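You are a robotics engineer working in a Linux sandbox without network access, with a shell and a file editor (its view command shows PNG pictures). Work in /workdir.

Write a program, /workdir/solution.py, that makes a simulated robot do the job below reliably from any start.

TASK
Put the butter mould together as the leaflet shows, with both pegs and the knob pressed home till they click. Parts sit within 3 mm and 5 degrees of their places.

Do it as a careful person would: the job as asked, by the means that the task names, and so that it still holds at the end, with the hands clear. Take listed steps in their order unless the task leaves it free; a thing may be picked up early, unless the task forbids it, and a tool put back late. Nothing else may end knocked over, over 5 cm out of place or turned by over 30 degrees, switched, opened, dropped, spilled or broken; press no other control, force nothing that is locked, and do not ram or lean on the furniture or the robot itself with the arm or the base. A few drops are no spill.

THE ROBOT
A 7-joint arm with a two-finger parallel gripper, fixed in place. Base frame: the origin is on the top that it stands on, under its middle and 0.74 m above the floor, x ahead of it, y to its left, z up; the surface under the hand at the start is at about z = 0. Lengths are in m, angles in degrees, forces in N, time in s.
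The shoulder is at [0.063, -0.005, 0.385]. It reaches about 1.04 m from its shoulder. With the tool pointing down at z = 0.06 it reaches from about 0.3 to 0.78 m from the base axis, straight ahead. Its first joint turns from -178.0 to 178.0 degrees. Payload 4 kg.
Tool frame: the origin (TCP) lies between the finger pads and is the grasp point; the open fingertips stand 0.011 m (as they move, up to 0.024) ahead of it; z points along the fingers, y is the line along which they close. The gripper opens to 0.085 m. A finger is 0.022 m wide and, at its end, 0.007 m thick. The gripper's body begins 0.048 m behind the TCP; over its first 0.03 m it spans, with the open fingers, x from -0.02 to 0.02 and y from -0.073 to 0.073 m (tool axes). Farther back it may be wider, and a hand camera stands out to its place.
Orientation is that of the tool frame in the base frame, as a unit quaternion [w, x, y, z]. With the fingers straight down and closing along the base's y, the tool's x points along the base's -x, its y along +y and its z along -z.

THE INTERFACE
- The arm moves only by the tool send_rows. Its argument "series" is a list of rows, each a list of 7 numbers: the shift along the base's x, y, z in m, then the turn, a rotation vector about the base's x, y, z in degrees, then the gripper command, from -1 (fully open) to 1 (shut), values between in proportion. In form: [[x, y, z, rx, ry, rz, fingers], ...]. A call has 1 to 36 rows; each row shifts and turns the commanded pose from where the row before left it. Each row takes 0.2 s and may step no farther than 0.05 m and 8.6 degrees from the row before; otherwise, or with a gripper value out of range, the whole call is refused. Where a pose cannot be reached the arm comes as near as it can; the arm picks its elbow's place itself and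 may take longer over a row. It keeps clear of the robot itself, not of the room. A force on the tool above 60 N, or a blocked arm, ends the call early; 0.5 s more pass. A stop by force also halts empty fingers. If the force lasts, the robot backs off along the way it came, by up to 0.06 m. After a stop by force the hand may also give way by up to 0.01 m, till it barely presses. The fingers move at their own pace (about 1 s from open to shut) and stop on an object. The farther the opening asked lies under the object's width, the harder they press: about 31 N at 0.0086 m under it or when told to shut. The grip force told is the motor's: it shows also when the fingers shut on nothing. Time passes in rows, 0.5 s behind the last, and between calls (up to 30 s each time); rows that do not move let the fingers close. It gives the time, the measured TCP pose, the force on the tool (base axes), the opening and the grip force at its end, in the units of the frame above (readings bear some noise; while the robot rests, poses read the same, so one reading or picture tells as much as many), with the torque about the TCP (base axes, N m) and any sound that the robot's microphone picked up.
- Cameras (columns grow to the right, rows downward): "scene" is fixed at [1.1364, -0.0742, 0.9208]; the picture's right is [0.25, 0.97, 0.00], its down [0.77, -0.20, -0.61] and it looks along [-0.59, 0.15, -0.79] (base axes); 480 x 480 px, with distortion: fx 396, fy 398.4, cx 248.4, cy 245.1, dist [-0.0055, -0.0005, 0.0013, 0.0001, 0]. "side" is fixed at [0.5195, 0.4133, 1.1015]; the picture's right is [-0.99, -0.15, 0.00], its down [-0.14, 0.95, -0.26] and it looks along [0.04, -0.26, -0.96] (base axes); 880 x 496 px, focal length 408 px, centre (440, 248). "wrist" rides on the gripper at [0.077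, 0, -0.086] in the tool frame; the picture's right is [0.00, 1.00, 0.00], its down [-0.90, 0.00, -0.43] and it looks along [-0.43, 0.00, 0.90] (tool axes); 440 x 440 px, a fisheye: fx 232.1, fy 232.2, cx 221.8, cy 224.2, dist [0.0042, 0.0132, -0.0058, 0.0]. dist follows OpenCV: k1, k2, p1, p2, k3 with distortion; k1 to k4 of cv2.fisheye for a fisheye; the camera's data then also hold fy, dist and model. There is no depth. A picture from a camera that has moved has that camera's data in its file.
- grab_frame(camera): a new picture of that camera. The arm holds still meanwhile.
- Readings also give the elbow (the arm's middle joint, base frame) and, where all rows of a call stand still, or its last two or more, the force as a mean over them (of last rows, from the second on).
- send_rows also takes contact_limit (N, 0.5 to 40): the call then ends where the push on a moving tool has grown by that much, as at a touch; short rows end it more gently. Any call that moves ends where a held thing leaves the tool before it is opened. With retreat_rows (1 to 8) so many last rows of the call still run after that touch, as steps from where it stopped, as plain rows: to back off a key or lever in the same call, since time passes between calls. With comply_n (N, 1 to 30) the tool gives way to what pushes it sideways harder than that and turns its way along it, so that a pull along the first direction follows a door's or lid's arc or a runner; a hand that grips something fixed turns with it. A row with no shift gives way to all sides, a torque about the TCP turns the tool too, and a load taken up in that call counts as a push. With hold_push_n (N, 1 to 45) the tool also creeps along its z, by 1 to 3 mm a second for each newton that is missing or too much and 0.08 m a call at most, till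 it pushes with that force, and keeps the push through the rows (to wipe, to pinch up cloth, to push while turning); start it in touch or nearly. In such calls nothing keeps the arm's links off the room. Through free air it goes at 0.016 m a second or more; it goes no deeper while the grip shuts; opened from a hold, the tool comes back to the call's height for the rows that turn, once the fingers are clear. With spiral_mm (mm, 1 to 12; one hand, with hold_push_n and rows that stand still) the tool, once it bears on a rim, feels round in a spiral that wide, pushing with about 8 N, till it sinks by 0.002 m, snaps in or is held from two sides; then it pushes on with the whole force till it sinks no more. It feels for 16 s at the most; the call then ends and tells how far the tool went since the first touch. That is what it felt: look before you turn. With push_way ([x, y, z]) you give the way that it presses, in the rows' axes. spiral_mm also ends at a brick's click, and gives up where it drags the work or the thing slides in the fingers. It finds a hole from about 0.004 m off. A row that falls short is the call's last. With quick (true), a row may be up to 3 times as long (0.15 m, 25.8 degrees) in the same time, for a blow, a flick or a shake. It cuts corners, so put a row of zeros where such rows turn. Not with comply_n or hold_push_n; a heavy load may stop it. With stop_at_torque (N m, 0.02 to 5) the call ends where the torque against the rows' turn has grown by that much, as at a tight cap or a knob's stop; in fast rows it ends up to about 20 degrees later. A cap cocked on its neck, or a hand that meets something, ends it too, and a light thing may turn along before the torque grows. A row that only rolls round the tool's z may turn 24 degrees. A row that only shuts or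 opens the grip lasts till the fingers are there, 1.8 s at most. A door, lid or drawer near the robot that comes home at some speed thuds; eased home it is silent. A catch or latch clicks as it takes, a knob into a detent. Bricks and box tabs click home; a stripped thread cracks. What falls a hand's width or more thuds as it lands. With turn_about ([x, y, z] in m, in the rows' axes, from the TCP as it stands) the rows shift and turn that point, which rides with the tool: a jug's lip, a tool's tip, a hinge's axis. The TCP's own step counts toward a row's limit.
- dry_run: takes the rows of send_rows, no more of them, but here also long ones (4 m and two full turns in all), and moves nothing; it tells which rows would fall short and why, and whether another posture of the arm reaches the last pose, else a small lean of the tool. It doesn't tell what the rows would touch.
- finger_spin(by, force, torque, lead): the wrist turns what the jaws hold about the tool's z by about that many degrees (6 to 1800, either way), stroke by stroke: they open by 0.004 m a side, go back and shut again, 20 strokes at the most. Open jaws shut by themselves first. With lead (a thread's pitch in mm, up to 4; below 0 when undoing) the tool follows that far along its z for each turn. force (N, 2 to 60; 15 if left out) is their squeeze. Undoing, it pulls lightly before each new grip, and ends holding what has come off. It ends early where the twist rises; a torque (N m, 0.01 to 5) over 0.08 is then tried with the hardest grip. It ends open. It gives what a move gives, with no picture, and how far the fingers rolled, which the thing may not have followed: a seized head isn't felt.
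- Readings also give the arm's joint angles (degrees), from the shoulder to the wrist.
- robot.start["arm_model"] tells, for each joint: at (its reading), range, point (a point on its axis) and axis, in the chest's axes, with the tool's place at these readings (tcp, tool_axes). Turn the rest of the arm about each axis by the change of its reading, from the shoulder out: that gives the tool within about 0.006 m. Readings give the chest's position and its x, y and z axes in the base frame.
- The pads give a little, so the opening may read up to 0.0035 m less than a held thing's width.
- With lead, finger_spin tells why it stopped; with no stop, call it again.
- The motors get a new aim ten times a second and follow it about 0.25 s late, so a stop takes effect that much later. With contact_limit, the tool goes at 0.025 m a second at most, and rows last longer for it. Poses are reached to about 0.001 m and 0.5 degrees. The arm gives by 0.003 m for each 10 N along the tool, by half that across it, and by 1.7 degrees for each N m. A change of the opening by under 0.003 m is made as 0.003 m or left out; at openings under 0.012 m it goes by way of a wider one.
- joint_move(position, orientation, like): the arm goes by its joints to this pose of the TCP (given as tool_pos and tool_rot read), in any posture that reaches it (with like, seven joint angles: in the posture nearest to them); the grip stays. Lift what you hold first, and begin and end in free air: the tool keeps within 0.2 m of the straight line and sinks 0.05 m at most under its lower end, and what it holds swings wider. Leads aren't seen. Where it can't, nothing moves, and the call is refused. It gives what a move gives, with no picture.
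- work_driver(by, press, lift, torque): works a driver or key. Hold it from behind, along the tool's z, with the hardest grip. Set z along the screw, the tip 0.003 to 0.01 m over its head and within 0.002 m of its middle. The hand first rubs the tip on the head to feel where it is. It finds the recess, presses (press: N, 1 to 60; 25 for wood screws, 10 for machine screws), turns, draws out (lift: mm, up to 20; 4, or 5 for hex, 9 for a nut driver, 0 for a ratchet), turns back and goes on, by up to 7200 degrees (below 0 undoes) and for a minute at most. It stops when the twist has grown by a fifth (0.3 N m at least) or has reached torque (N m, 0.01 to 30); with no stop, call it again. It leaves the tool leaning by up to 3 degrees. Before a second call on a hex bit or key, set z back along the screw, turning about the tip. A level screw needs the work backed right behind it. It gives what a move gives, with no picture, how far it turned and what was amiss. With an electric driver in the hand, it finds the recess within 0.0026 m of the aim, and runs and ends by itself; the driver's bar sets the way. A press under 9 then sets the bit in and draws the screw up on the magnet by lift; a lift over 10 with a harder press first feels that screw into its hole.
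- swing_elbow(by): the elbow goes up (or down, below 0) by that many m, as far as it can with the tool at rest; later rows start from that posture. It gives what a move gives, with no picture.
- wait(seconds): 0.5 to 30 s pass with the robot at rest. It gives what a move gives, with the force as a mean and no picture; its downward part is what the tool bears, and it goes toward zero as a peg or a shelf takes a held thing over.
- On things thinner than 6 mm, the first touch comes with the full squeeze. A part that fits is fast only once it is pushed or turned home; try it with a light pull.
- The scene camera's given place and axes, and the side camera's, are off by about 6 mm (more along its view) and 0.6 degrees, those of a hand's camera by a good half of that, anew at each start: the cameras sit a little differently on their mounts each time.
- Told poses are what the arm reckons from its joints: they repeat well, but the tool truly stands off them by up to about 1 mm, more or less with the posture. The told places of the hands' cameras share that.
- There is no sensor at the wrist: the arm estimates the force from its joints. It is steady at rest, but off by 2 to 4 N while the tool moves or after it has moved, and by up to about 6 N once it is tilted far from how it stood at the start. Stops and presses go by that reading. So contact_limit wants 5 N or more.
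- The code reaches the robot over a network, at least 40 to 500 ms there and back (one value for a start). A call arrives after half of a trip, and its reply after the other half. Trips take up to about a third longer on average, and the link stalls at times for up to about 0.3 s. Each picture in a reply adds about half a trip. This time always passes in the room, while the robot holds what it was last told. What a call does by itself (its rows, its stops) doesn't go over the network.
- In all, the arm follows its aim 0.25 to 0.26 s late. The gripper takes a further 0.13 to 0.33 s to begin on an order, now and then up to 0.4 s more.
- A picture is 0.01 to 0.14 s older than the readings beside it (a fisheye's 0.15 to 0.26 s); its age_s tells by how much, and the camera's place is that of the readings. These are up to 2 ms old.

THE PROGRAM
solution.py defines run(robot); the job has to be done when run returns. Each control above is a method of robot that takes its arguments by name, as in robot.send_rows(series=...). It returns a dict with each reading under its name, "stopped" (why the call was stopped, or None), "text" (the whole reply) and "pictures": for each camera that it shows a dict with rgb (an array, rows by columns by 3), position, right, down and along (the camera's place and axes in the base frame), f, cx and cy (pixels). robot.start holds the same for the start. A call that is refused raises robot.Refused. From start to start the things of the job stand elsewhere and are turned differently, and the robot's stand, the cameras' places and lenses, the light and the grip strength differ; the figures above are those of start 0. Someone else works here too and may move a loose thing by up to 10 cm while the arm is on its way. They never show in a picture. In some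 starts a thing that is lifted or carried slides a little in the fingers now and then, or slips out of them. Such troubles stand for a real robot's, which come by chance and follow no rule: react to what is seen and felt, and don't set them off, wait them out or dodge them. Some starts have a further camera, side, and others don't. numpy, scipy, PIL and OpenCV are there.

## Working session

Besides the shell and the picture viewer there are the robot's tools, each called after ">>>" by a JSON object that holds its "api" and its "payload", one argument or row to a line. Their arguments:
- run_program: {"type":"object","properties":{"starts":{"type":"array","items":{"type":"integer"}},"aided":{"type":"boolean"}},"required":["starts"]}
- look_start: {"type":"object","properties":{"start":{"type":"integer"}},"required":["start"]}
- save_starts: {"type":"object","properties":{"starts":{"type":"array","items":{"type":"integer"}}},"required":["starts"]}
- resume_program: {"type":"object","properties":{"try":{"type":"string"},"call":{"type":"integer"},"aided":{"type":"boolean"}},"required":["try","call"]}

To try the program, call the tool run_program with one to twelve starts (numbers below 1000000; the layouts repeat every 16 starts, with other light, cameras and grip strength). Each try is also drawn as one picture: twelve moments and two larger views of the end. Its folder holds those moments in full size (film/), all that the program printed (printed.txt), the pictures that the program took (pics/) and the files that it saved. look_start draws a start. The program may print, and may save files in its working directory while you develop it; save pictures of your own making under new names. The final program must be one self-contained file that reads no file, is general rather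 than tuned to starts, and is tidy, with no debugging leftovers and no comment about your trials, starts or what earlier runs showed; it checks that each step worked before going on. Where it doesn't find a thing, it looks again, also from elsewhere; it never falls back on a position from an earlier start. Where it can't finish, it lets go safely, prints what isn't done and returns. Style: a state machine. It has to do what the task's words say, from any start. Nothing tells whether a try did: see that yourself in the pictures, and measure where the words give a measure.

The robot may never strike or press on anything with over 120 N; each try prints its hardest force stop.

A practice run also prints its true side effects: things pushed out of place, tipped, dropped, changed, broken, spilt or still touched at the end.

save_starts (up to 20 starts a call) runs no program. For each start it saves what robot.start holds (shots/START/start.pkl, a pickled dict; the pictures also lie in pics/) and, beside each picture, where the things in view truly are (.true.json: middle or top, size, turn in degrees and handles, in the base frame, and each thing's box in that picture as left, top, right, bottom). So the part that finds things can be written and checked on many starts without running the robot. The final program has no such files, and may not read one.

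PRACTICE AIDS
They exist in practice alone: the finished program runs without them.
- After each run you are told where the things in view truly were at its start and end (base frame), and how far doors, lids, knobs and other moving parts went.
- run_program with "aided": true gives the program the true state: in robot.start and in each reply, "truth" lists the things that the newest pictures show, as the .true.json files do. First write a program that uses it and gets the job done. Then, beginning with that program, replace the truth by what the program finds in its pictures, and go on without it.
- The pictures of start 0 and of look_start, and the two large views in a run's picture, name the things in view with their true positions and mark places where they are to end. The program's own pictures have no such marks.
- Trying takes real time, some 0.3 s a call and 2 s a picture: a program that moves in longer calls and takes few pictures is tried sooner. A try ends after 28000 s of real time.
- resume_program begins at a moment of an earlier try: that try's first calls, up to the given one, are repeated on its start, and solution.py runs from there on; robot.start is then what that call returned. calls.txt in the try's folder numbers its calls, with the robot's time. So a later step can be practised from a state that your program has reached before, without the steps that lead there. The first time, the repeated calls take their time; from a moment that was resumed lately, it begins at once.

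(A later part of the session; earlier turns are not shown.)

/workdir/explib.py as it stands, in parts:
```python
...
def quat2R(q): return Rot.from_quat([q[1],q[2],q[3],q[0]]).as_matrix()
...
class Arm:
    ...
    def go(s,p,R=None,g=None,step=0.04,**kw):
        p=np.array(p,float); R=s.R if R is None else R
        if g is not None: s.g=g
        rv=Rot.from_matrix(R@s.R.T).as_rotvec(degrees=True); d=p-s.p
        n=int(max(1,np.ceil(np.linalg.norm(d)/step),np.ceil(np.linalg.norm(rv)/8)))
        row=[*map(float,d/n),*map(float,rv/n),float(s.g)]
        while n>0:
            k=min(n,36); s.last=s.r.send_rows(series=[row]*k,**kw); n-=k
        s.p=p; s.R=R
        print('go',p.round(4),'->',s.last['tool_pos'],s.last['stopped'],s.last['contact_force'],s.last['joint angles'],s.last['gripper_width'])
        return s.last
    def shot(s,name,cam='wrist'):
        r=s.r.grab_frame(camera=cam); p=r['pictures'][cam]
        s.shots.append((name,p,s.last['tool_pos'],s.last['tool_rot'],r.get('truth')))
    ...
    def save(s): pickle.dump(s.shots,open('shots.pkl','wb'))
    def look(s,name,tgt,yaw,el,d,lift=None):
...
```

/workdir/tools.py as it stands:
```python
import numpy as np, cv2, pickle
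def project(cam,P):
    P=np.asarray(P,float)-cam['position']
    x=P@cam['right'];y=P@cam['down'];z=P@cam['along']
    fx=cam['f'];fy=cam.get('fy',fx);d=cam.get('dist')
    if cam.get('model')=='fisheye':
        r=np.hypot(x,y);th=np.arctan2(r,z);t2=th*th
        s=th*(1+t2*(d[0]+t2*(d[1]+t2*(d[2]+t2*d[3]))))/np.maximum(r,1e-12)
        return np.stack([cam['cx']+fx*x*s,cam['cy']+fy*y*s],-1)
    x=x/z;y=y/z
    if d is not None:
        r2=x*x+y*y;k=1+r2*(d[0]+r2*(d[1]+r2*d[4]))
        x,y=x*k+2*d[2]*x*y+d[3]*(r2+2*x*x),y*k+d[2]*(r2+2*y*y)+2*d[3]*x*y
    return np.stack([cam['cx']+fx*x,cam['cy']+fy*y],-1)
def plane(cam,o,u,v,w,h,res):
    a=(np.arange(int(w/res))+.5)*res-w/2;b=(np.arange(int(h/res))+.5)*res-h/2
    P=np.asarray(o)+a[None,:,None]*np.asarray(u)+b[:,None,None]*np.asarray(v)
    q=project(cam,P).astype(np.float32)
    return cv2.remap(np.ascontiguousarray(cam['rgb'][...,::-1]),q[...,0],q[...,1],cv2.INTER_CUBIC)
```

>>> {"api": "run_program", "payload": {
  "starts": [0],
  "aided": true
}}

```text
start 0: the program ran to its end; ended at 164 s after 125 calls; force stops 0; side effects: none; picture: runs/005_start0/film.png
truly, at the start (base frame, m): butter mould base middle [0.516, 0.092, 0.045], turned 135.0 degrees; long side middle [0.676, -0.13, 0.04], turned 134.0 degrees; short end middle [0.753, -0.055, 0.037], turned 134.0 degrees; long side middle [0.714, -0.093, 0.04], turned 134.0 degrees; short end middle [0.792, -0.017, 0.037], turned 134.0 degrees; carved block middle [0.407, 0.252, 0.018], turned -30.0 degrees; plunger middle [0.299, 0.366, 0.052], turned 135.0 degrees; yoke middle [0.281, 0.26, 0.022], turned 135.0 degrees; stop collar middle [0.471, 0.376, 0.011], turned -61.0 degrees; yoke peg middle [0.467, 0.318,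 0.031], turned 135.0 degrees; yoke peg middle [0.422, 0.432, 0.009], turned -47.0 degrees; plunger knob middle [0.311, 0.436, 0.023], turned -40.0 degrees; leaflet middle [0.479, -0.338, 0.133], turned 143.0 degrees; slotted board middle [0.734, -0.074, 0.009], turned 134.0 degrees
truly, at the end (base frame, m): butter mould base middle [0.516, 0.092, 0.045], turned 135.0 degrees; long side middle [0.676, -0.13, 0.04], turned 134.0 degrees; short end middle [0.753, -0.055, 0.037], turned 134.0 degrees; long side middle [0.714, -0.093, 0.04], turned 134.0 degrees; short end middle [0.792, -0.017, 0.037], turned 134.0 degrees; carved block middle [0.407, 0.252, 0.018], turned -30.0 degrees; plunger middle [0.299, 0.366, 0.052], turned 135.0 degrees; yoke middle [0.281, 0.26, 0.022], turned 135.0 degrees; stop collar middle [0.471, 0.376, 0.011], turned -61.0 degrees; yoke peg middle [0.467, 0.318, 0.031], turned 135.0 degrees; yoke peg middle [0.422, 0.432, 0.009], turned -47.0 degrees; plunger knob middle [0.311, 0.436, 0.023], turned -40.0 degrees; butter board middle [0.343, 0.322, 0.013], turned 135.0 degrees
3118, 0.3745, 0.339] None [-0.1, 2.9, -0.7] [85.0, 39.1, 73.8, 95.2, -54.4, 91.0, -45.2] 0.0852
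go [0.2984 0.2426 0.2   ] -> [0.2971, 0.2404, 0.3384] None [-1.5, 0.5, -0.3] [95.2, 29.6, 88.0, 111.1, -38.7, 80.9, -37.0] 0.0852
go [0.2984 0.2426 0.1117] -> [0.2973, 0.24, 0.2508] None [-1.0, 0.5, 1.3] [75.0, 37.2, 71.5, 119.1, -51.7, 76.6, -19.3] 0.0852
go [0.2984 0.2426 0.1117] -> [0.2974, 0.24, 0.2508] None [-0.9, 0.0, 0.9] [75.0, 37.2, 71.5, 119.0, -51.7, 76.6, -19.4] 0.0852
go [0.2984 0.2426 0.25  ] -> [0.2973, 0.2402, 0.3893] None [1.8, 0.2, 0.6] [87.3, 24.1, 84.2, 104.9, -38.2, 91.0, -37.4] 0.0852
go [0.3388 0.3088 0.25  ] -> [0.3378, 0.3066, 0.3886] None [-1.5, -1.3, 1.0] [80.9, 31.0, 55.3, 81.0, -20.5, 92.3, 21.5] 0.0852
go [0.3388 0.3088 0.1598] -> [0.3378, 0.3062, 0.2986] None [0.6, -0.4, -1.1] [61.7, 13.7, 15.4, 114.5, -3.3, 40.1, 2.1] 0.0852
go [0.3388 0.3088 0.1598] -> [0.3381, 0.3063, 0.2987] None [0.8, 0.2, -0.7] [61.8, 13.7, 15.5, 114.5, -3.3, 40.0, 2.1] 0.0852
go [0.4082 0.2532 0.079 ] -> [0.407, 0.2506, 0.2169] None [-2.1, 0.6, 0.2] [46.7, 43.6, 15.0, 83.6, -5.6, 75.3, 16.0] 0.0852
go [0.4082 0.2532 0.079 ] -> [0.4067, 0.2505, 0.2171] None [-1.7, 0.6, 0.4] [46.8, 43.5, 15.0, 83.8, -5.5, 75.1, 15.9] 0.0852
go [0.4612 0.3712 0.079 ] -> [0.4596, 0.3688, 0.2167] None [-1.8, -0.4, -0.3] [48.8, 59.0, 14.7, 49.7, -9.2, 94.1, 9.9] 0.0852
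go [0.4612 0.3712 0.079 ] -> [0.46, 0.3686, 0.2175] None [-2.0, 0.5, -0.7] [48.7, 58.8, 14.6, 50.0, -9.3, 93.8, 9.9] 0.0852
go [0.4612 0.3712 0.2   ] -> [0.4608, 0.3687, 0.3387] None [-1.3, 0.5, -0.3] [47.3, 54.7, 14.2, 35.8, -8.2, 111.6, 9.0] 0.0852
go [0.3133 0.4033 0.2   ] -> [0.3119, 0.401, 0.3386] None [-0.5, 0.6, -0.3] [64.7, 34.5, 14.2, 72.9, -8.5, 85.7, -3.4] 0.0852
go [0.3133 0.4033 0.1335] -> [0.3127, 0.4007, 0.2719] None [-1.7, -1.0, -0.7] [61.9, 45.3, 12.5, 68.1, -10.1, 89.5, -2.2] 0.0852
go [0.3133 0.4033 0.1335] -> [0.3126, 0.4005, 0.272] None [-1.7, -0.7, 0.1] [61.9, 45.2, 12.5, 68.3, -10.1, 89.4, -2.1] 0.0852
go [0.3133 0.4033 0.2   ] -> [0.3126, 0.4013, 0.3384] None [-2.9, 0.6, 0.2] [61.5, 41.9, 12.3, 61.7, -9.4, 98.8, -3.3] 0.0852
go [0.2984 0.2774 0.2   ] -> [0.298, 0.2755, 0.3385] None [-2.0, 0.5, 0.7] [60.8, 20.6, 15.9, 95.9, -4.6, 76.5, 3.4] 0.0852
go [0.2984 0.2774 0.1117] -> [0.2976, 0.2754, 0.2505] None [-2.8, 0.1, 1.3] [57.7, 33.9, 13.9, 95.5, -7.0, 73.4, 6.0] 0.0852
go [0.2984 0.2774 0.1117] -> [0.2976, 0.2755, 0.2505] None [-2.9, 0.0, 1.4] [57.7, 33.9, 13.9, 95.6, -7.0, 73.3, 6.0] 0.0852
```

```bash
cd /workdir; tail -n +1 runs/005_start0/printed.txt | head -70 | cut -c1-170
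```

```text
go [ 0.4659 -0.0518  0.3449] -> [0.4659, -0.0518, 0.3448] None [0.1, 0.2, -0.1] [29.7, 21.7, 51.4, 99.0, -18.1, 68.0, -153.4] 0.0852
go [0.5376 0.1136 0.25  ] -> [0.5376, 0.1133, 0.2509] None [1.3, 0.1, -0.2] [33.7, 35.7, 33.0, 91.7, -21.9, 59.1, -129.3] 0.0852
go [0.5376 0.1136 0.1398] -> [0.5371, 0.1135, 0.14] None [-1.4, -0.4, -1.1] [36.1, 60.6, 34.2, 71.0, -16.3, 76.4, -139.8] 0.0852
go [0.5376 0.1136 0.1398] -> [0.5377, 0.1144, 0.1395] None [-1.5, -0.5, -0.7] [36.1, 60.6, 34.2, 70.9, -16.4, 76.3, -139.9] 0.0852
go [0.509  0.085  0.1244] -> [0.5093, 0.0854, 0.1249] None [-1.5, 0.8, -0.1] [26.7, 43.9, 24.7, 105.2, -29.3, 37.0, -119.3] 0.0852
go [0.509  0.085  0.1244] -> [0.5095, 0.0856, 0.1246] None [-1.4, 0.8, -0.4] [26.8, 44.0, 24.8, 105.0, -29.2, 37.2, -119.4] 0.0852
go [0.4824 0.0584 0.1122] -> [0.4827, 0.059, 0.1127] None [-0.9, 0.2, 1.7] [-30.1, 47.3, -34.5, 127.7, -46.8, -7.3, -79.3] 0.0852
go [0.4824 0.0584 0.1122] -> [0.4826, 0.0581, 0.1123] None [-1.3, 1.0, 0.7] [-30.4, 47.5, -34.6, 127.7, -46.6, -7.3, -79.3] 0.0852
go [0.4824 0.0584 0.25  ] -> [0.4824, 0.0584, 0.2504] None [1.2, -0.4, 1.0] [-9.8, 19.8, -5.2, 122.8, -39.6, 26.6, -96.1] 0.0852
go [0.4944 0.1136 0.25  ] -> [0.4949, 0.1142, 0.2497] None [-0.5, -0.8, -0.6] [8.7, 29.3, -8.4, 99.0, 5.0, 52.2, -63.9] 0.0852
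go [0.4944 0.1136 0.1398] -> [0.4946, 0.1134, 0.1394] None [-1.9, -0.2, 0.8] [43.7, 40.8, 18.8, 115.9, 32.6, 21.5, -105.4] 0.0852
go [0.4944 0.1136 0.1398] -> [0.4947, 0.1135, 0.1396] None [-2.0, -0.4, 0.8] [43.8, 40.8, 18.8, 115.9, 32.7, 21.5, -105.4] 0.0852
go [0.523  0.085  0.1244] -> [0.5236, 0.0856, 0.1239] None [0.7, -1.8, 1.1] [0.9, 44.7, -14.0, 100.7, 15.7, 36.5, -68.4] 0.0852
go [0.523  0.085  0.1244] -> [0.5236, 0.0849, 0.1237] None [1.3, -1.3, 1.1] [0.9, 44.7, -13.9, 100.8, 15.7, 36.4, -68.4] 0.0852
go [0.5496 0.0584 0.1122] -> [0.5501, 0.0583, 0.1126] None [-2.1, 0.9, 0.3] [-16.2, 60.7, -25.3, 75.5, 4.9, 64.5, -48.1] 0.0852
go [0.5496 0.0584 0.1122] -> [0.5498, 0.0584, 0.1121] None [-1.8, 1.1, 0.5] [-16.2, 60.7, -25.2, 75.6, 4.9, 64.4, -48.2] 0.0852
go [0.5496 0.0584 0.25  ] -> [0.5502, 0.0583, 0.2495] None [1.4, 0.3, -0.3] [-17.4, 49.6, -28.6, 70.8, 2.7, 79.7, -51.0] 0.0852
go [0.4944 0.0704 0.25  ] -> [0.495, 0.0709, 0.2498] None [-0.4, 0.4, -0.5] [-22.0, 37.1, -48.5, 99.8, 32.1, 58.0, 6.7] 0.0852
go [0.4944 0.0704 0.1398] -> [0.4944, 0.0715, 0.139] None [-0.2, 0.0, 1.1] [-25.2, 41.6, -30.1, 125.3, 52.7, 1.2, -2.7] 0.0852
go [0.4944 0.0704 0.1398] -> [0.4949, 0.0706, 0.1394] None [0.6, -0.4, 0.9] [-25.1, 41.5, -30.0, 125.3, 52.7, 1.2, -2.8] 0.0852
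go [0.523  0.099  0.1244] -> [0.5234, 0.1003, 0.1237] None [0.7, 1.0, 0.0] [-9.2, 50.2, -34.9, 98.8, 39.2, 44.8, -0.2] 0.0852
go [0.523  0.099  0.1244] -> [0.5238, 0.0993, 0.1235] None [0.6, 1.7, 0.5] [-9.3, 50.2, -34.8, 98.9, 39.4, 44.6, -0.2] 0.0852
go [0.5496 0.1256 0.1122] -> [0.55, 0.1259, 0.1111] None [-1.2, -0.2, 0.5] [7.5, 65.6, -29.3, 65.0, 34.6, 81.4, 4.5] 0.0852
go [0.5496 0.1256 0.1122] -> [0.5499, 0.126, 0.111] None [-1.5, -0.4, 0.3] [7.5, 65.6, -29.4, 65.2, 34.6, 81.2, 4.4] 0.0852
go [0.5496 0.1256 0.25  ] -> [0.5502, 0.1252, 0.2493] None [-1.1, -0.6, -0.9] [6.8, 55.3, -32.4, 59.8, 31.3, 95.9, 8.6] 0.0852
go [ 0.7411 -0.0671  0.25  ] -> [0.7423, -0.0659, 0.2496] None [-1.1, 1.3, 0.3] [-13.1, 65.1, -34.0, 31.2, 30.6, 88.3, 40.1] 0.0852
go [ 0.7411 -0.0671  0.1344] -> [0.7417, -0.0667, 0.1329] None [-0.1, -0.5, 1.1] [-14.6, 71.3, -33.5, 40.2, 33.4, 75.1, 36.7] 0.0852
go [ 0.7411 -0.0671  0.1344] -> [0.7417, -0.0666, 0.133] None [0.0, -0.4, 1.2] [-14.6, 71.3, -33.5, 40.2, 33.4, 75.1, 36.7] 0.0852
go [ 0.7411 -0.0671  0.25  ] -> [0.7415, -0.0654, 0.2491] None [-1.0, 0.7, -1.5] [-12.6, 65.3, -33.6, 30.7, 30.6, 88.9, 40.2] 0.0852
go [ 0.7409 -0.0811  0.25  ] -> [0.7416, -0.0811, 0.2487] None [-1.1, -0.3, 0.6] [-12.1, 64.1, -22.7, 30.7, 20.1, 87.3, -45.5] 0.0852
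go [ 0.7409 -0.0811  0.1344] -> [0.7424, -0.0817, 0.1327] None [0.4, 0.4, 0.7] [-13.5, 70.1, -23.1, 39.4, 22.5, 73.7, -47.6] 0.0852
go [ 0.7409 -0.0811  0.1344] -> [0.742, -0.0807, 0.1334] None [-1.0, 0.9, -0.3] [-13.4, 70.1, -23.1, 39.5, 22.5, 73.7, -47.6] 0.0852
go [ 0.7125 -0.0518  0.1298] -> [0.7138, -0.0521, 0.1291] None [-2.6, 0.5, 1.4] [2.0, 54.5, -3.8, 80.0, 39.3, 35.5, -80.3] 0.0852
go [ 0.7125 -0.0518  0.1298] -> [0.7141, -0.0516, 0.1281] None [-2.2, 0.3, 1.6] [2.0, 54.6, -3.9, 79.8, 39.3, 35.8, -80.2] 0.0852
go [ 0.7125 -0.0518  0.25  ] -> [0.7137, -0.0515, 0.2493] None [-1.2, -0.6, 0.4] [-1.2, 44.8, -10.0, 75.1, 34.8, 49.7, -71.4] 0.0852
go [ 0.7562 -0.0525  0.25  ] -> [0.7573, -0.0534, 0.2492] None [-0.9, -0.9, -0.2] [-5.0, 66.7, -3.5, 22.0, 3.4, 91.5, -132.4] 0.0852
go [ 0.7562 -0.0525  0.1298] -> [0.7557, -0.0528, 0.2133] None [-0.3, 0.1, -0.6] [-2.1, 78.0, -0.2, 3.2, 5.6, 103.4, -133.0] 0.0852
go [ 0.7562 -0.0525  0.1298] -> [0.7557, -0.0528, 0.2134] None [-0.4, 0.1, -0.6] [-2.1, 78.0, -0.2, 3.2, 5.6, 103.4, -133.0] 0.0852
go [ 0.7269 -0.0809  0.1344] -> [0.7267, -0.0811, 0.2183] None [0.9, -0.3, 0.0] [-19.8, 52.6, -13.0, 63.0, -5.7, 55.1, -120.4] 0.0852
go [ 0.7269 -0.0809  0.1344] -> [0.7267, -0.0811, 0.2178] None [0.9, 0.1, 0.1] [-19.8, 52.7, -13.0, 62.9, -5.6, 55.2, -120.5] 0.0852
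go [ 0.6545 -0.1508  0.1006] -> [0.6542, -0.1512, 0.1846] None [1.7, 0.0, 1.1] [-58.9, 61.5, -42.4, 87.7, -19.4, 32.3, -82.0] 0.0852
go [ 0.6545 -0.1508  0.1006] -> [0.6543, -0.1511, 0.1843] None [1.7, 0.1, 1.3] [-58.8, 61.5, -42.3, 87.7, -19.4, 32.3, -82.1] 0.0852
go [ 0.6545 -0.1508  0.25  ] -> [0.6531, -0.1512, 0.334] None [0.5, -1.9, 0.8] [-59.0, 46.3, -42.8, 82.5, -21.2, 47.1, -92.9] 0.0852
go [ 0.7033 -0.0482  0.25  ] -> [0.7005, -0.0521, 0.3333] None [-1.4, 0.8, 1.4] [31.0, 74.8, 113.7, 69.5, -85.2, 99.1, -175.2] 0.0852
go [ 0.7033 -0.0482  0.1261] -> [0.7013, -0.0517, 0.2093] None [-2.1, 1.4, 2.2] [45.2, 96.0, 113.0, 96.6, -100.5, 76.5, -168.6] 0.0852
go [ 0.7033 -0.0482  0.1261] -> [0.7014, -0.0518, 0.2093] None [-2.1, 1.6, 2.0] [45.2, 96.0, 113.1, 96.6, -100.5, 76.6, -168.6] 0.0852
go [ 0.7033 -0.0482  0.25  ] -> [0.7008, -0.0508, 0.3335] None [-1.5, -1.5, 1.8] [43.1, 83.8, 120.7, 89.5, -90.2, 83.6, -169.0] 0.0852
go [0.3812 0.3512 0.25  ] -> [0.3794, 0.3476, 0.3331] None [1.6, -0.6, 2.2] [96.4, 65.8, 116.2, 108.1, -74.9, 98.2, -114.4] 0.0852
go [0.3812 0.3512 0.1598] -> [0.3793, 0.3482, 0.2438] None [-0.9, 0.7, -0.6] [86.7, 68.6, 94.9, 90.1, -64.5, 99.5, -127.3] 0.0852
go [0.3812 0.3512 0.1598] -> [0.3793, 0.3481, 0.2437] None [-0.8, 0.8, -0.6] [86.7, 68.6, 94.9, 90.1, -64.5, 99.5, -127.3] 0.0852
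go [0.4058 0.2508 0.079 ] -> [0.4037, 0.2473, 0.1626] None [0.5, -0.3, 1.3] [80.9, 66.9, 87.3, 138.4, -103.7, 78.6, -70.6] 0.0852
go [0.4058 0.2508 0.079 ] -> [0.4036, 0.2478, 0.1626] None [0.5, 0.0, 1.4] [81.0, 66.9, 87.3, 138.3, -103.5, 78.5, -70.8] 0.0852
go [0.4588 0.3688 0.079 ] -> [0.4564, 0.3648, 0.1615] None [-0.5, -1.2, 1.6] [87.5, 70.6, 83.8, 117.9, -103.6, 70.2, -96.6] 0.0852
go [0.4588 0.3688 0.079 ] -> [0.4565, 0.3649, 0.1617] None [-0.7, -1.3, 1.7] [87.5, 70.5, 83.8, 117.9, -103.6, 70.2, -96.6] 0.0852
go [0.4588 0.3688 0.2   ] -> [0.4563, 0.3657, 0.2838] None [-1.9, -1.0, 1.4] [91.3, 58.8, 95.7, 111.3, -85.2, 73.9, -107.4] 0.0852
go [0.2867 0.3767 0.2   ] -> [0.2845, 0.3732, 0.283] None [-0.2, 1.4, 1.1] [108.6, 79.1, 124.3, 119.5, -79.5, 104.8, -118.6] 0.0852
go [0.2867 0.3767 0.1335] -> [0.2843, 0.3734, 0.2169] None [1.0, 0.2, 0.9] [108.0, 95.1, 126.3, 133.6, -96.0, 110.1, -115.0] 0.0852
go [0.2867 0.3767 0.1335] -> [0.2849, 0.3731, 0.2168] None [0.9, -0.8, 0.8] [107.9, 95.1, 126.2, 133.5, -96.0, 110.1, -114.8] 0.0852
go [0.2867 0.3767 0.2   ] -> [0.2848, 0.3729, 0.2833] None [0.1, -1.3, -1.0] [107.9, 85.8, 132.2, 128.3, -86.4, 110.0, -114.2] 0.0852
go [0.2636 0.2426 0.2   ] -> [0.261, 0.2393, 0.2832] None [-1.3, -0.1, 0.8] [107.0, 65.6, 130.6, 138.3, -62.6, 95.2, -91.7] 0.0852
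go [0.2636 0.2426 0.1117] -> [0.2615, 0.2397, 0.25] None [-1.0, 0.3, 1.4] [98.8, 77.8, 136.0, 145.0, -66.4, 107.7, -81.9] 0.0852
go [0.2636 0.2426 0.1117] -> [0.2615, 0.2398, 0.2502] None [-1.1, 0.3, 1.6] [98.8, 77.7, 136.0, 145.0, -66.4, 107.7, -81.9] 0.0852
go [0.2636 0.2426 0.25  ] -> [0.2617, 0.239, 0.3891] None [0.3, -1.6, 1.0] [106.3, 62.3, 146.7, 126.0, -54.0, 108.7, -94.7] 0.0852
go [0.3388 0.3512 0.25  ] -> [0.3376, 0.3492, 0.3885] None [-0.6, -0.3, -1.5] [89.6, 42.7, 88.7, 87.4, -50.8, 100.0, -45.9] 0.0852
go [0.3388 0.3512 0.1598] -> [0.3373, 0.349, 0.2985] None [-0.8, -0.6, -0.3] [104.2, 58.1, 94.0, 95.0, -47.4, 84.1, -51.4] 0.0852
go [0.3388 0.3512 0.1598] -> [0.3372, 0.349, 0.2985] None [-0.9, -0.8, -0.4] [104.2, 58.0, 94.0, 95.0, -47.5, 84.1, -51.3] 0.0852
go [0.4082 0.2508 0.079 ] -> [0.4068, 0.2483, 0.2169] None [-0.2, -1.5, -0.9] [61.3, 53.7, 70.4, 101.4, -61.0, 88.8, -14.9] 0.0852
go [0.4082 0.2508 0.079 ] -> [0.4064, 0.2479, 0.2173] None [-2.1, -0.7, -1.8] [61.6, 53.6, 70.6, 101.7, -60.9, 88.5, -15.0] 0.0852
go [0.4612 0.3688 0.079 ] -> [0.4599, 0.3662, 0.2164] None [0.7, 1.3, 0.4] [61.6, 60.5, 66.4, 78.7, -67.6, 93.6, -35.2] 0.0852
go [0.4612 0.3688 0.079 ] -> [0.4599, 0.3663, 0.2172] None [0.5, 0.6, 0.5] [61.7, 60.3, 66.4, 79.1, -67.7, 93.4, -34.9] 0.0852
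```

```bash
cd /workdir; cat >> tools.py <<'E'
def sheet(ims,n,out,scale=1):
    ims=[cv2.resize(i,None,fx=scale,fy=scale,interpolation=cv2.INTER_CUBIC) if scale!=1 else i for i in ims]
    h=max(i.shape[0] for i in ims);w=max(i.shape[1] for i in ims)
    ims=[cv2.copyMakeBorder(i,0,h-i.shape[0],0,w-i.shape[1],0) for i in ims]
    while len(ims)%n: ims.append(np.zeros_like(ims[0]))
    cv2.imwrite(out,np.vstack([np.hstack(ims[i:i+n]) for i in range(0,len(ims),n)]),[cv2.IMWRITE_JPEG_QUALITY,92])
def bgr(c): return np.ascontiguousarray(c['rgb'][...,::-1])
E
python3 - <<'E'
from tools import *
S=pickle.load(open('runs/005_start0/shots.pkl','rb'))
sheet([bgr(s[1])[60:380,60:380] for s in S[:6]],3,'v/a.jpg',2)
sheet([bgr(s[1])[60:380,60:380] for s in S[9:15]],3,'v/b.jpg',2)
E
```

```text
(no output)
```

View /workdir/v/a.jpg

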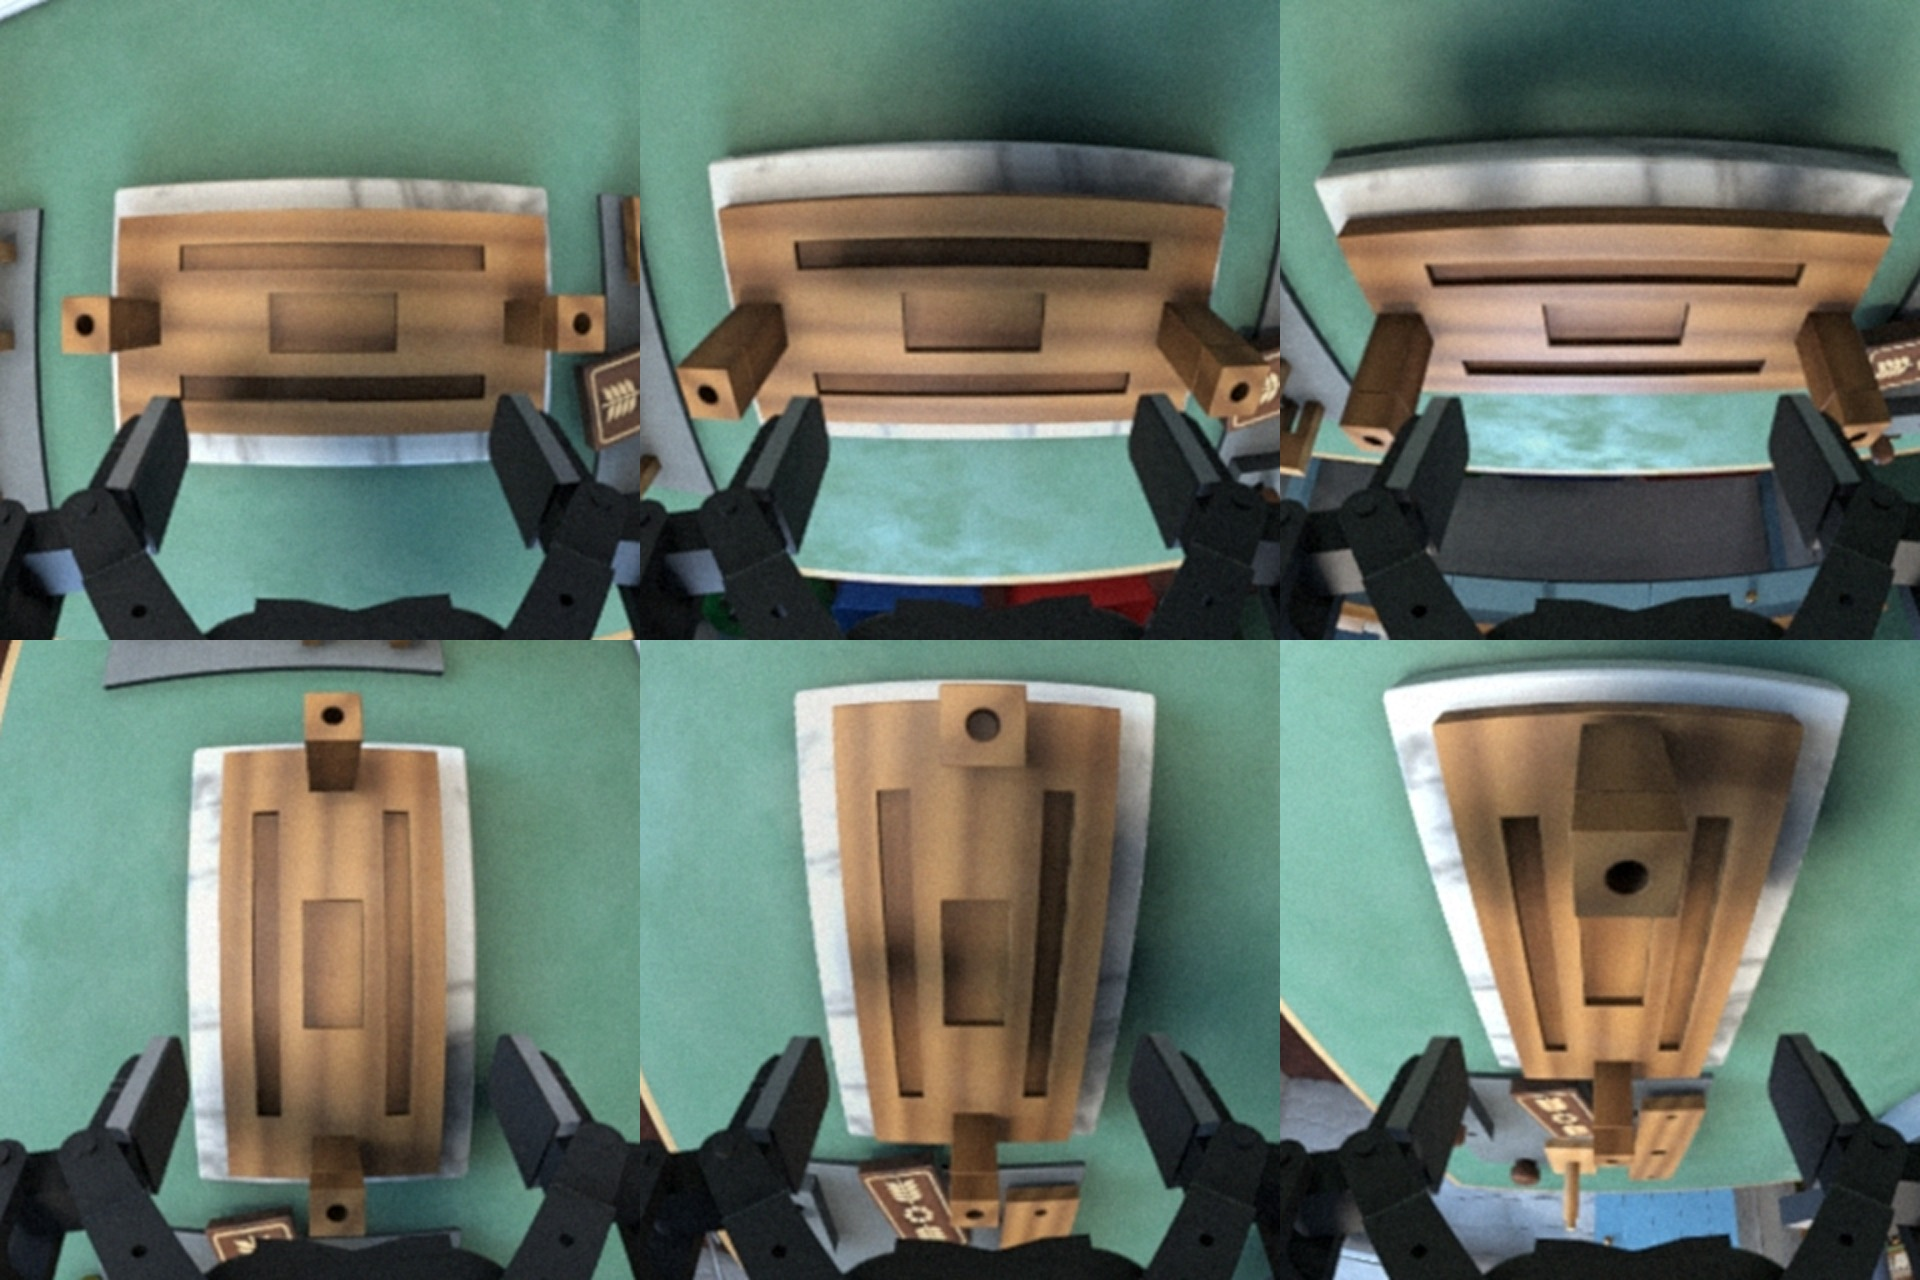

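View /workdir/v/b.jpg

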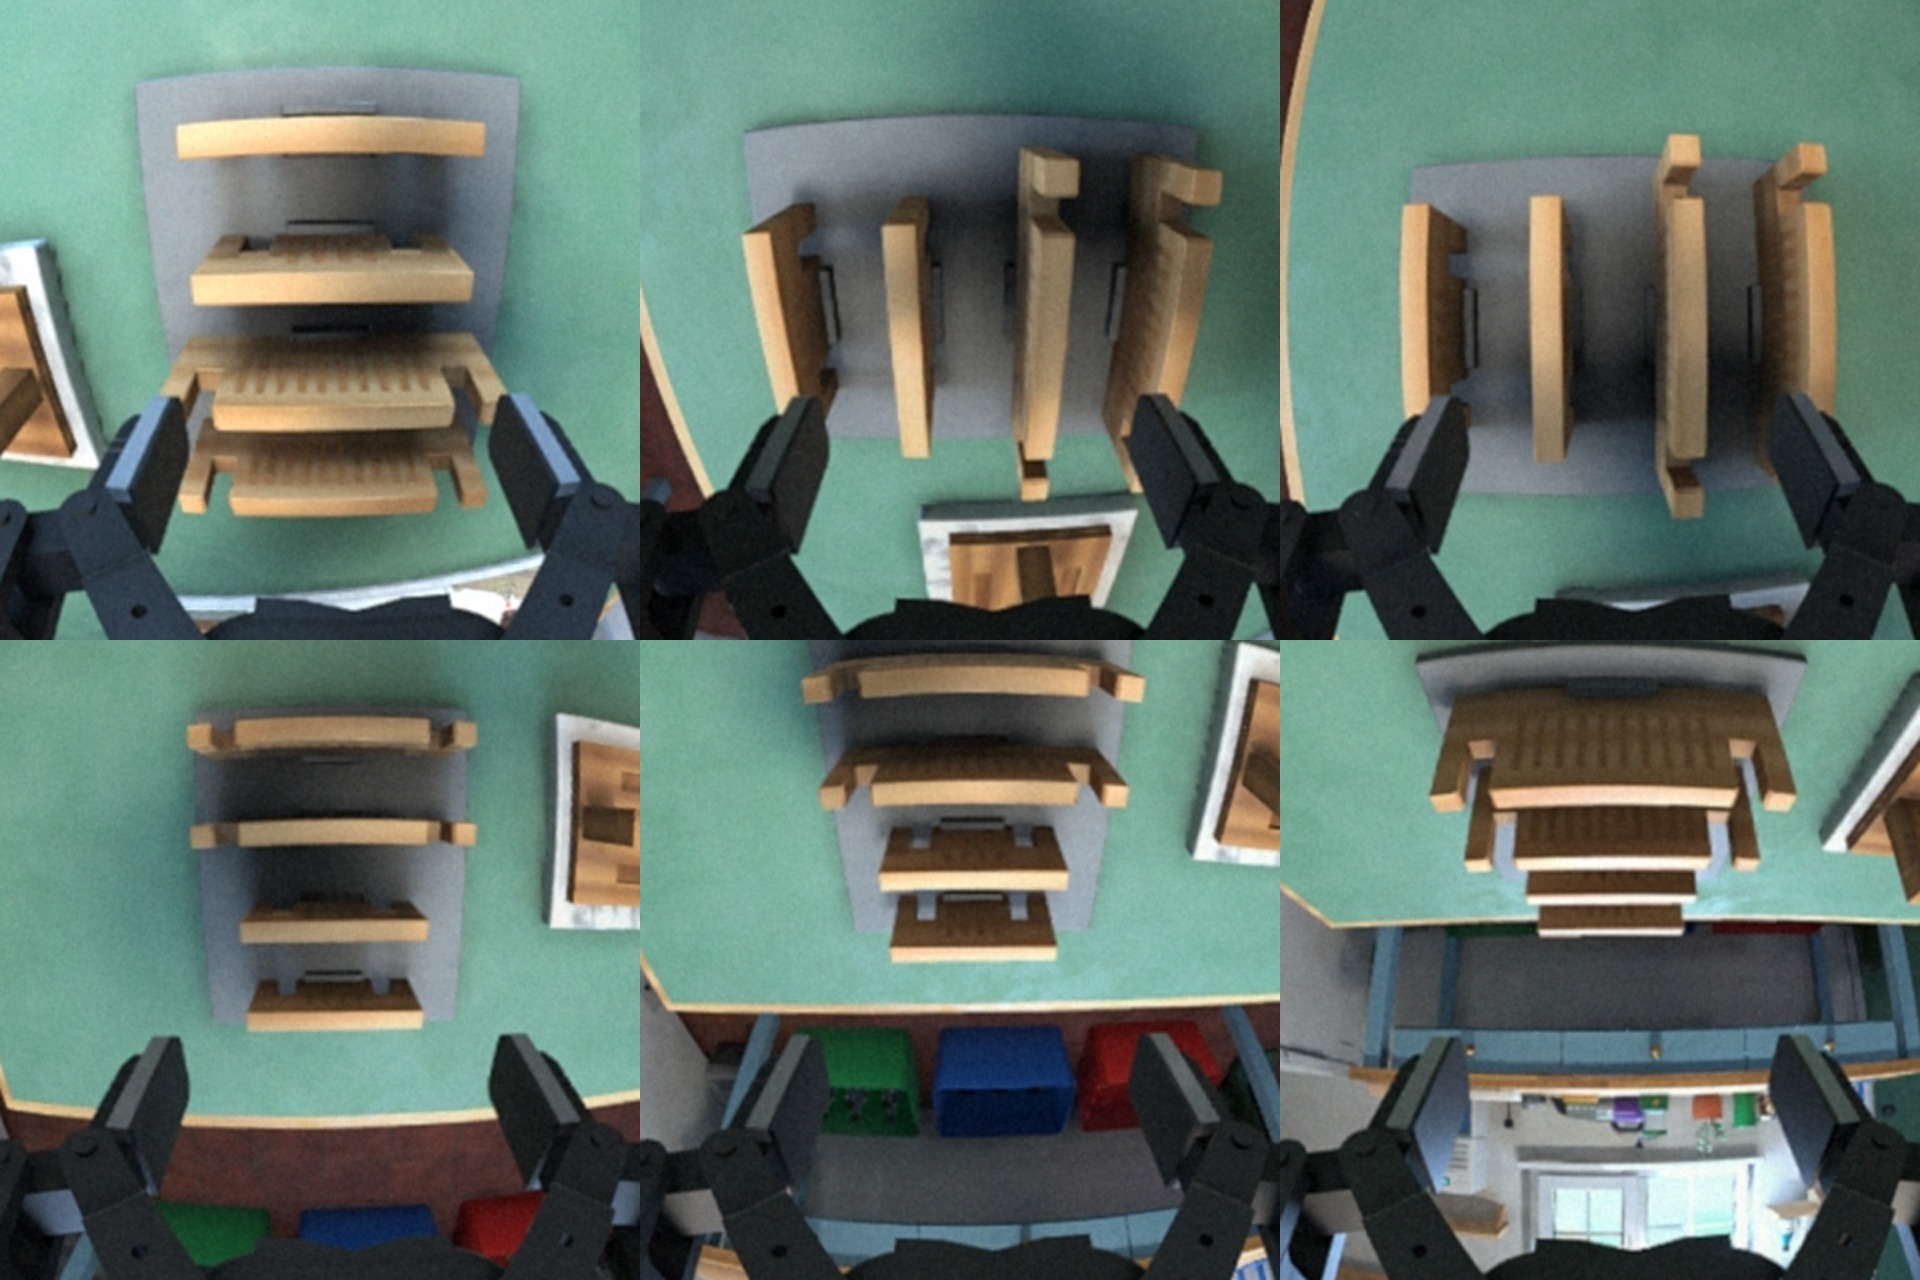

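```bash
cd /workdir; python3 - <<'E'
s=open('explib.py').read()
s=s.replace("""        s.p=p; s.R=R
        print('go',p.round(4),'->',s.last['tool_pos'],s.last['stopped'],s.last['contact_force'],s.last['joint angles'],s.last['gripper_width'])
""","""        s.p=p; s.R=R
        if np.linalg.norm(p-s.last['tool_pos'])>0.004 or s.last['stopped']:
            print('SHORT',p.round(4),'->',s.last['tool_pos'],s.last['stopped'],s.last['contact_force'],s.last['joint angles'],s.last['gripper_width'])
            s.p=np.array(s.last['tool_pos']); s.R=quat2R(s.last['tool_rot'])
""")
open('explib.py','w').write(s)
E
cat > exp1.py <<'E'
def run(robot):
    a=Arm(robot)
    T={}
    for t in robot.start['truth']: T.setdefault(t['name'],[]).append(t)
    C=lambda n,i=0: np.array(T[n][i]['centre'])
    for yaw in (100,190,280):
        for n,i,d in (('carved block',0,0.16),('yoke peg',0,0.15),('stop collar',0,0.15),('yoke peg',1,0.15),('plunger knob',0,0.16),('plunger',0,0.19),('yoke',0,0.19)):
            a.look(n,C(n,i),yaw,64,d+0.01,0.17)
            a.look(n,C(n,i),yaw,35 if n!='yoke' else 45,d+0.03)
    a.save()
E
cat explib.py exp1.py > solution.py
```

```text
(no output)
```

>>> {"api": "run_program", "payload": {
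  "starts": [0,15],
  "aided": true
}}

```text
start 0: the program ran to its end; ended at 190 s after 169 calls; force stops 0; side effects: none; picture: runs/006_start0/film.png
truly, at the start (base frame, m): butter mould base middle [0.516, 0.092, 0.045], turned 135.0 degrees; long side middle [0.676, -0.13, 0.04], turned 134.0 degrees; short end middle [0.753, -0.055, 0.037], turned 134.0 degrees; long side middle [0.714, -0.093, 0.04], turned 134.0 degrees; short end middle [0.792, -0.017, 0.037], turned 134.0 degrees; carved block middle [0.407, 0.252, 0.018], turned -30.0 degrees; plunger middle [0.299, 0.366, 0.052], turned 135.0 degrees; yoke middle [0.281, 0.26, 0.022], turned 135.0 degrees; stop collar middle [0.471, 0.376, 0.011], turned -61.0 degrees; yoke peg middle [0.467, 0.318, 0.031], turned 135.0 degrees; yoke peg middle [0.422, 0.432, 0.009], turned -47.0 degrees; plunger knob middle [0.311, 0.436, 0.023], turned -40.0 degrees; leaflet middle [0.479, -0.338, 0.133], turned 143.0 degrees; slotted board middle [0.734, -0.074, 0.009], turned 134.0 degrees
truly, at the end (base frame, m): butter mould base middle [0.516, 0.092, 0.045], turned 135.0 degrees; long side middle [0.676, -0.13, 0.04], turned 134.0 degrees; short end middle [0.753, -0.055, 0.037], turned 134.0 degrees; long side middle [0.714, -0.093, 0.04], turned 134.0 degrees; short end middle [0.792, -0.017, 0.037], turned 134.0 degrees; carved block middle [0.407, 0.252, 0.018], turned -30.0 degrees; plunger middle [0.299, 0.366, 0.052], turned 135.0 degrees; yoke middle [0.281, 0.26, 0.022], turned 135.0 degrees; stop collar middle [0.471, 0.376, 0.011], turned -61.0 degrees; yoke peg middle [0.467, 0.318, 0.031], turned 135.0 degrees; yoke peg middle [0.422, 0.432, 0.009], turned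 -47.0 degrees; plunger knob middle [0.311, 0.436, 0.023], turned -40.0 degrees; butter board middle [0.343, 0.322, 0.013], turned 135.0 degrees

start 15: the program ran to its end; ended at 169 s after 169 calls; force stops 0; side effects: none; picture: runs/006_start15/film.png
truly, at the start (base frame, m): butter mould base middle [0.42, 0.132, 0.045], turned -134.0 degrees; long side middle [0.599, -0.165, 0.04], turned 140.0 degrees; short end middle [0.668, -0.082, 0.037], turned 140.0 degrees; long side middle [0.634, -0.124, 0.04], turned 140.0 degrees; short end middle [0.703, -0.041, 0.037], turned 140.0 degrees; carved block middle [0.287, 0.238, 0.018], turned 133.0 degrees; plunger middle [0.156, 0.468, 0.044], turned 29.0 degrees; yoke middle [0.18, 0.223, 0.022], turned 133.0 degrees; stop collar middle [0.336, 0.356, 0.014], turned 41.0 degrees; yoke peg middle [0.218, 0.291, 0.017], turned 132.0 degrees; yoke peg middle [0.258, 0.332, 0.017], turned 20.0 degrees; plunger knob middle [0.239, 0.479, 0.018], turned 41.0 degrees; butter board middle [0.244, 0.283, 0.013], turned 133.0 degrees
truly, at the end (base frame, m): butter mould base middle [0.42, 0.132, 0.045], turned -134.0 degrees; long side middle [0.599, -0.165, 0.04], turned 140.0 degrees; short end middle [0.668, -0.082, 0.037], turned 140.0 degrees; long side middle [0.634, -0.124, 0.04], turned 140.0 degrees; short end middle [0.703, -0.041, 0.037], turned 140.0 degrees; carved block middle [0.287, 0.238, 0.018], turned 133.0 degrees; plunger middle [0.156, 0.468, 0.044], turned 29.0 degrees; yoke middle [0.18, 0.223, 0.022], turned 133.0 degrees; stop collar middle [0.336, 0.356, 0.014], turned 41.0 degrees; yoke peg middle [0.218, 0.291, 0.017], turned 132.0 degrees; yoke peg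 middle [0.258, 0.332, 0.017], turned 20.0 degrees; plunger knob middle [0.239, 0.479, 0.018], turned 41.0 degrees; butter board middle [0.244, 0.283, 0.013], turned 133.0 degrees
6, 0.1699] None [-0.5, -0.6, 0.1] [24.2, 97.1, -120.2, 137.3, 74.2, 117.3, 175.6] 0.0851
SHORT [0.2593 0.3245 0.0755] -> [0.1893, 0.2432, 0.1696] None [0.4, -0.7, 0.6] [24.4, 96.9, -120.3, 137.8, 74.4, 117.2, 175.6] 0.0851
SHORT [0.2514 0.3695 0.0833] -> [0.1885, 0.2426, 0.1695] None [0.5, -0.2, 1.1] [24.5, 96.8, -120.2, 137.9, 74.3, 117.1, 175.3] 0.0851
SHORT [0.2514 0.3695 0.0833] -> [0.1875, 0.2432, 0.1696] None [0.0, 0.1, 0.3] [25.1, 96.6, -119.8, 137.9, 74.3, 117.1, 175.1] 0.0851
SHORT [0.2396 0.4758 0.17  ] -> [0.1867, 0.2439, 0.1695] None [0.2, -0.7, 0.8] [25.3, 96.6, -119.8, 137.9, 74.3, 117.1, 175.4] 0.0851
SHORT [0.2396 0.4758 0.0855] -> [0.1857, 0.2443, 0.1694] None [0.2, -0.4, 0.7] [25.5, 96.5, -119.7, 137.9, 74.3, 117.0, 175.3] 0.0851
SHORT [0.2396 0.4758 0.0855] -> [0.1847, 0.2447, 0.1694] None [0.5, -0.3, 1.3] [25.7, 96.5, -119.7, 137.9, 74.3, 117.0, 175.6] 0.0851
SHORT [0.231  0.5246 0.09  ] -> [0.1839, 0.2452, 0.1692] None [0.4, 0.0, 1.3] [25.9, 96.5, -119.7, 137.9, 74.3, 117.0, 175.9] 0.0851
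SHORT [0.231  0.5246 0.09  ] -> [0.183, 0.2454, 0.1682] None [0.1, 0.5, 1.2] [26.0, 96.6, -119.5, 138.0, 74.5, 116.9, 175.7] 0.0851
SHORT [0.1543 0.4778 0.17  ] -> [0.1821, 0.2462, 0.1705] None [-0.6, 0.5, 0.5] [26.6, 96.0, -119.4, 137.8, 74.1, 116.9, 175.6] 0.0851
SHORT [0.1543 0.4778 0.1384] -> [0.1806, 0.2467, 0.1701] None [-0.2, 0.4, -0.1] [26.9, 96.0, -119.3, 137.9, 74.2, 116.8, 175.8] 0.0851
SHORT [0.1543 0.4778 0.1384] -> [0.1795, 0.2474, 0.1705] None [-0.5, -0.1, 0.1] [27.5, 96.3, -119.8, 137.9, 74.1, 117.4, 175.7] 0.0851
SHORT [0.1437 0.5378 0.1333] -> [0.1786, 0.248, 0.1706] None [-0.3, -0.1, 0.6] [27.7, 96.2, -119.7, 137.9, 74.1, 117.3, 175.5] 0.0851
SHORT [0.1437 0.5378 0.1333] -> [0.1772, 0.2486, 0.1707] None [-0.4, -0.7, 0.9] [27.9, 96.2, -119.7, 137.9, 74.1, 117.3, 175.7] 0.0851
SHORT [0.1783 0.2328 0.17  ] -> [0.1765, 0.2478, 0.1706] None [0.2, -1.3, 0.6] [28.1, 96.1, -119.7, 138.1, 74.0, 117.2, 175.9] 0.0851
SHORT [0.1783 0.2328 0.1164] -> [0.175, 0.2476, 0.1702] None [0.2, -0.5, 0.1] [28.6, 95.8, -119.4, 138.7, 74.0, 117.1, 175.3] 0.0851
SHORT [0.1783 0.2328 0.1164] -> [0.1751, 0.2475, 0.1703] None [0.0, -0.9, 0.4] [28.5, 95.9, -119.5, 138.6, 74.0, 117.1, 175.8] 0.0851
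SHORT [0.1706 0.2764 0.1222] -> [0.1737, 0.2466, 0.1702] None [0.1, -1.5, 0.8] [28.7, 95.8, -119.4, 138.7, 73.8, 116.9, 175.4] 0.0851
SHORT [0.1706 0.2764 0.1222] -> [0.1732, 0.2458, 0.1703] None [-0.3, -1.4, 0.6] [28.7, 95.7, -119.5, 138.9, 73.7, 116.9, 175.7] 0.0851
```

```bash
cd /workdir; head -5 runs/006_start15/printed.txt | cut -c1-170; cat >> tools.py <<'E'
def crop(cam,tgt,w,n=300):
    # virtual pinhole view toward tgt, upright, w metres wide
    tgt=np.asarray(tgt,float); al=tgt-cam['position']; al/=np.linalg.norm(al)
    r=np.cross(al,[0,0,1.]); r/=np.linalg.norm(r); d=np.cross(al,r)
    return plane(cam,tgt,r,d,w,w,w/n*0.9999)
E
python3 - <<'E'
from tools import *
S=pickle.load(open('runs/006_start0/shots.pkl','rb'))
C=[([0.407,0.252,0.018],.13),([0.467,0.318,0.031],.07),([0.471,0.376,0.011],.06),([0.422,0.432,0.009],.07),([0.311,0.436,0.023],.06),([0.299,0.366,0.052],.14),([0.281,0.26,0.022],.25)]
ims=[]
for j in range(7):
    for k in range(3):
        for e in range(2):
            ims.append(crop(S[k*14+j*2+e][1],*C[j],320))
sheet(ims[:24],6,'v/a.jpg'); sheet(ims[24:],6,'v/b.jpg')
E
```

```text
SHORT [0.2246 0.2535 0.0833] -> [0.223, 0.2641, 0.0822] None [-1.6, -0.7, 0.2] [3.8, 62.0, -50.1, 145.0, 136.8, 32.0, 110.2] 0.0851
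SHORT [0.2246 0.2535 0.0833] -> [0.2239, 0.2636, 0.0822] None [-1.4, -1.3, 0.1] [1.9, 63.9, -52.9, 144.8, 132.8, 34.1, 114.8] 0.0851
SHORT [0.1894 0.1696 0.1222] -> [0.1822, 0.2085, 0.1178] None [-0.6, -0.5, 0.4] [14.6, 54.4, -64.8, 145.0, 88.7, 45.8, 128.5] 0.0851
SHORT [0.1894 0.1696 0.1222] -> [0.1822, 0.2086, 0.1177] None [-0.5, -0.5, 0.6] [14.7, 54.4, -64.8, 144.9, 88.7, 45.8, 128.5] 0.0851
SHORT [0.2838 0.2374 0.17  ] -> [0.231, 0.2219, 0.1701] None [-1.6, 0.1, -0.4] [12.7, 99.2, -121.6, 134.3, 74.1, 117.6, 175.3] 0.0851
```

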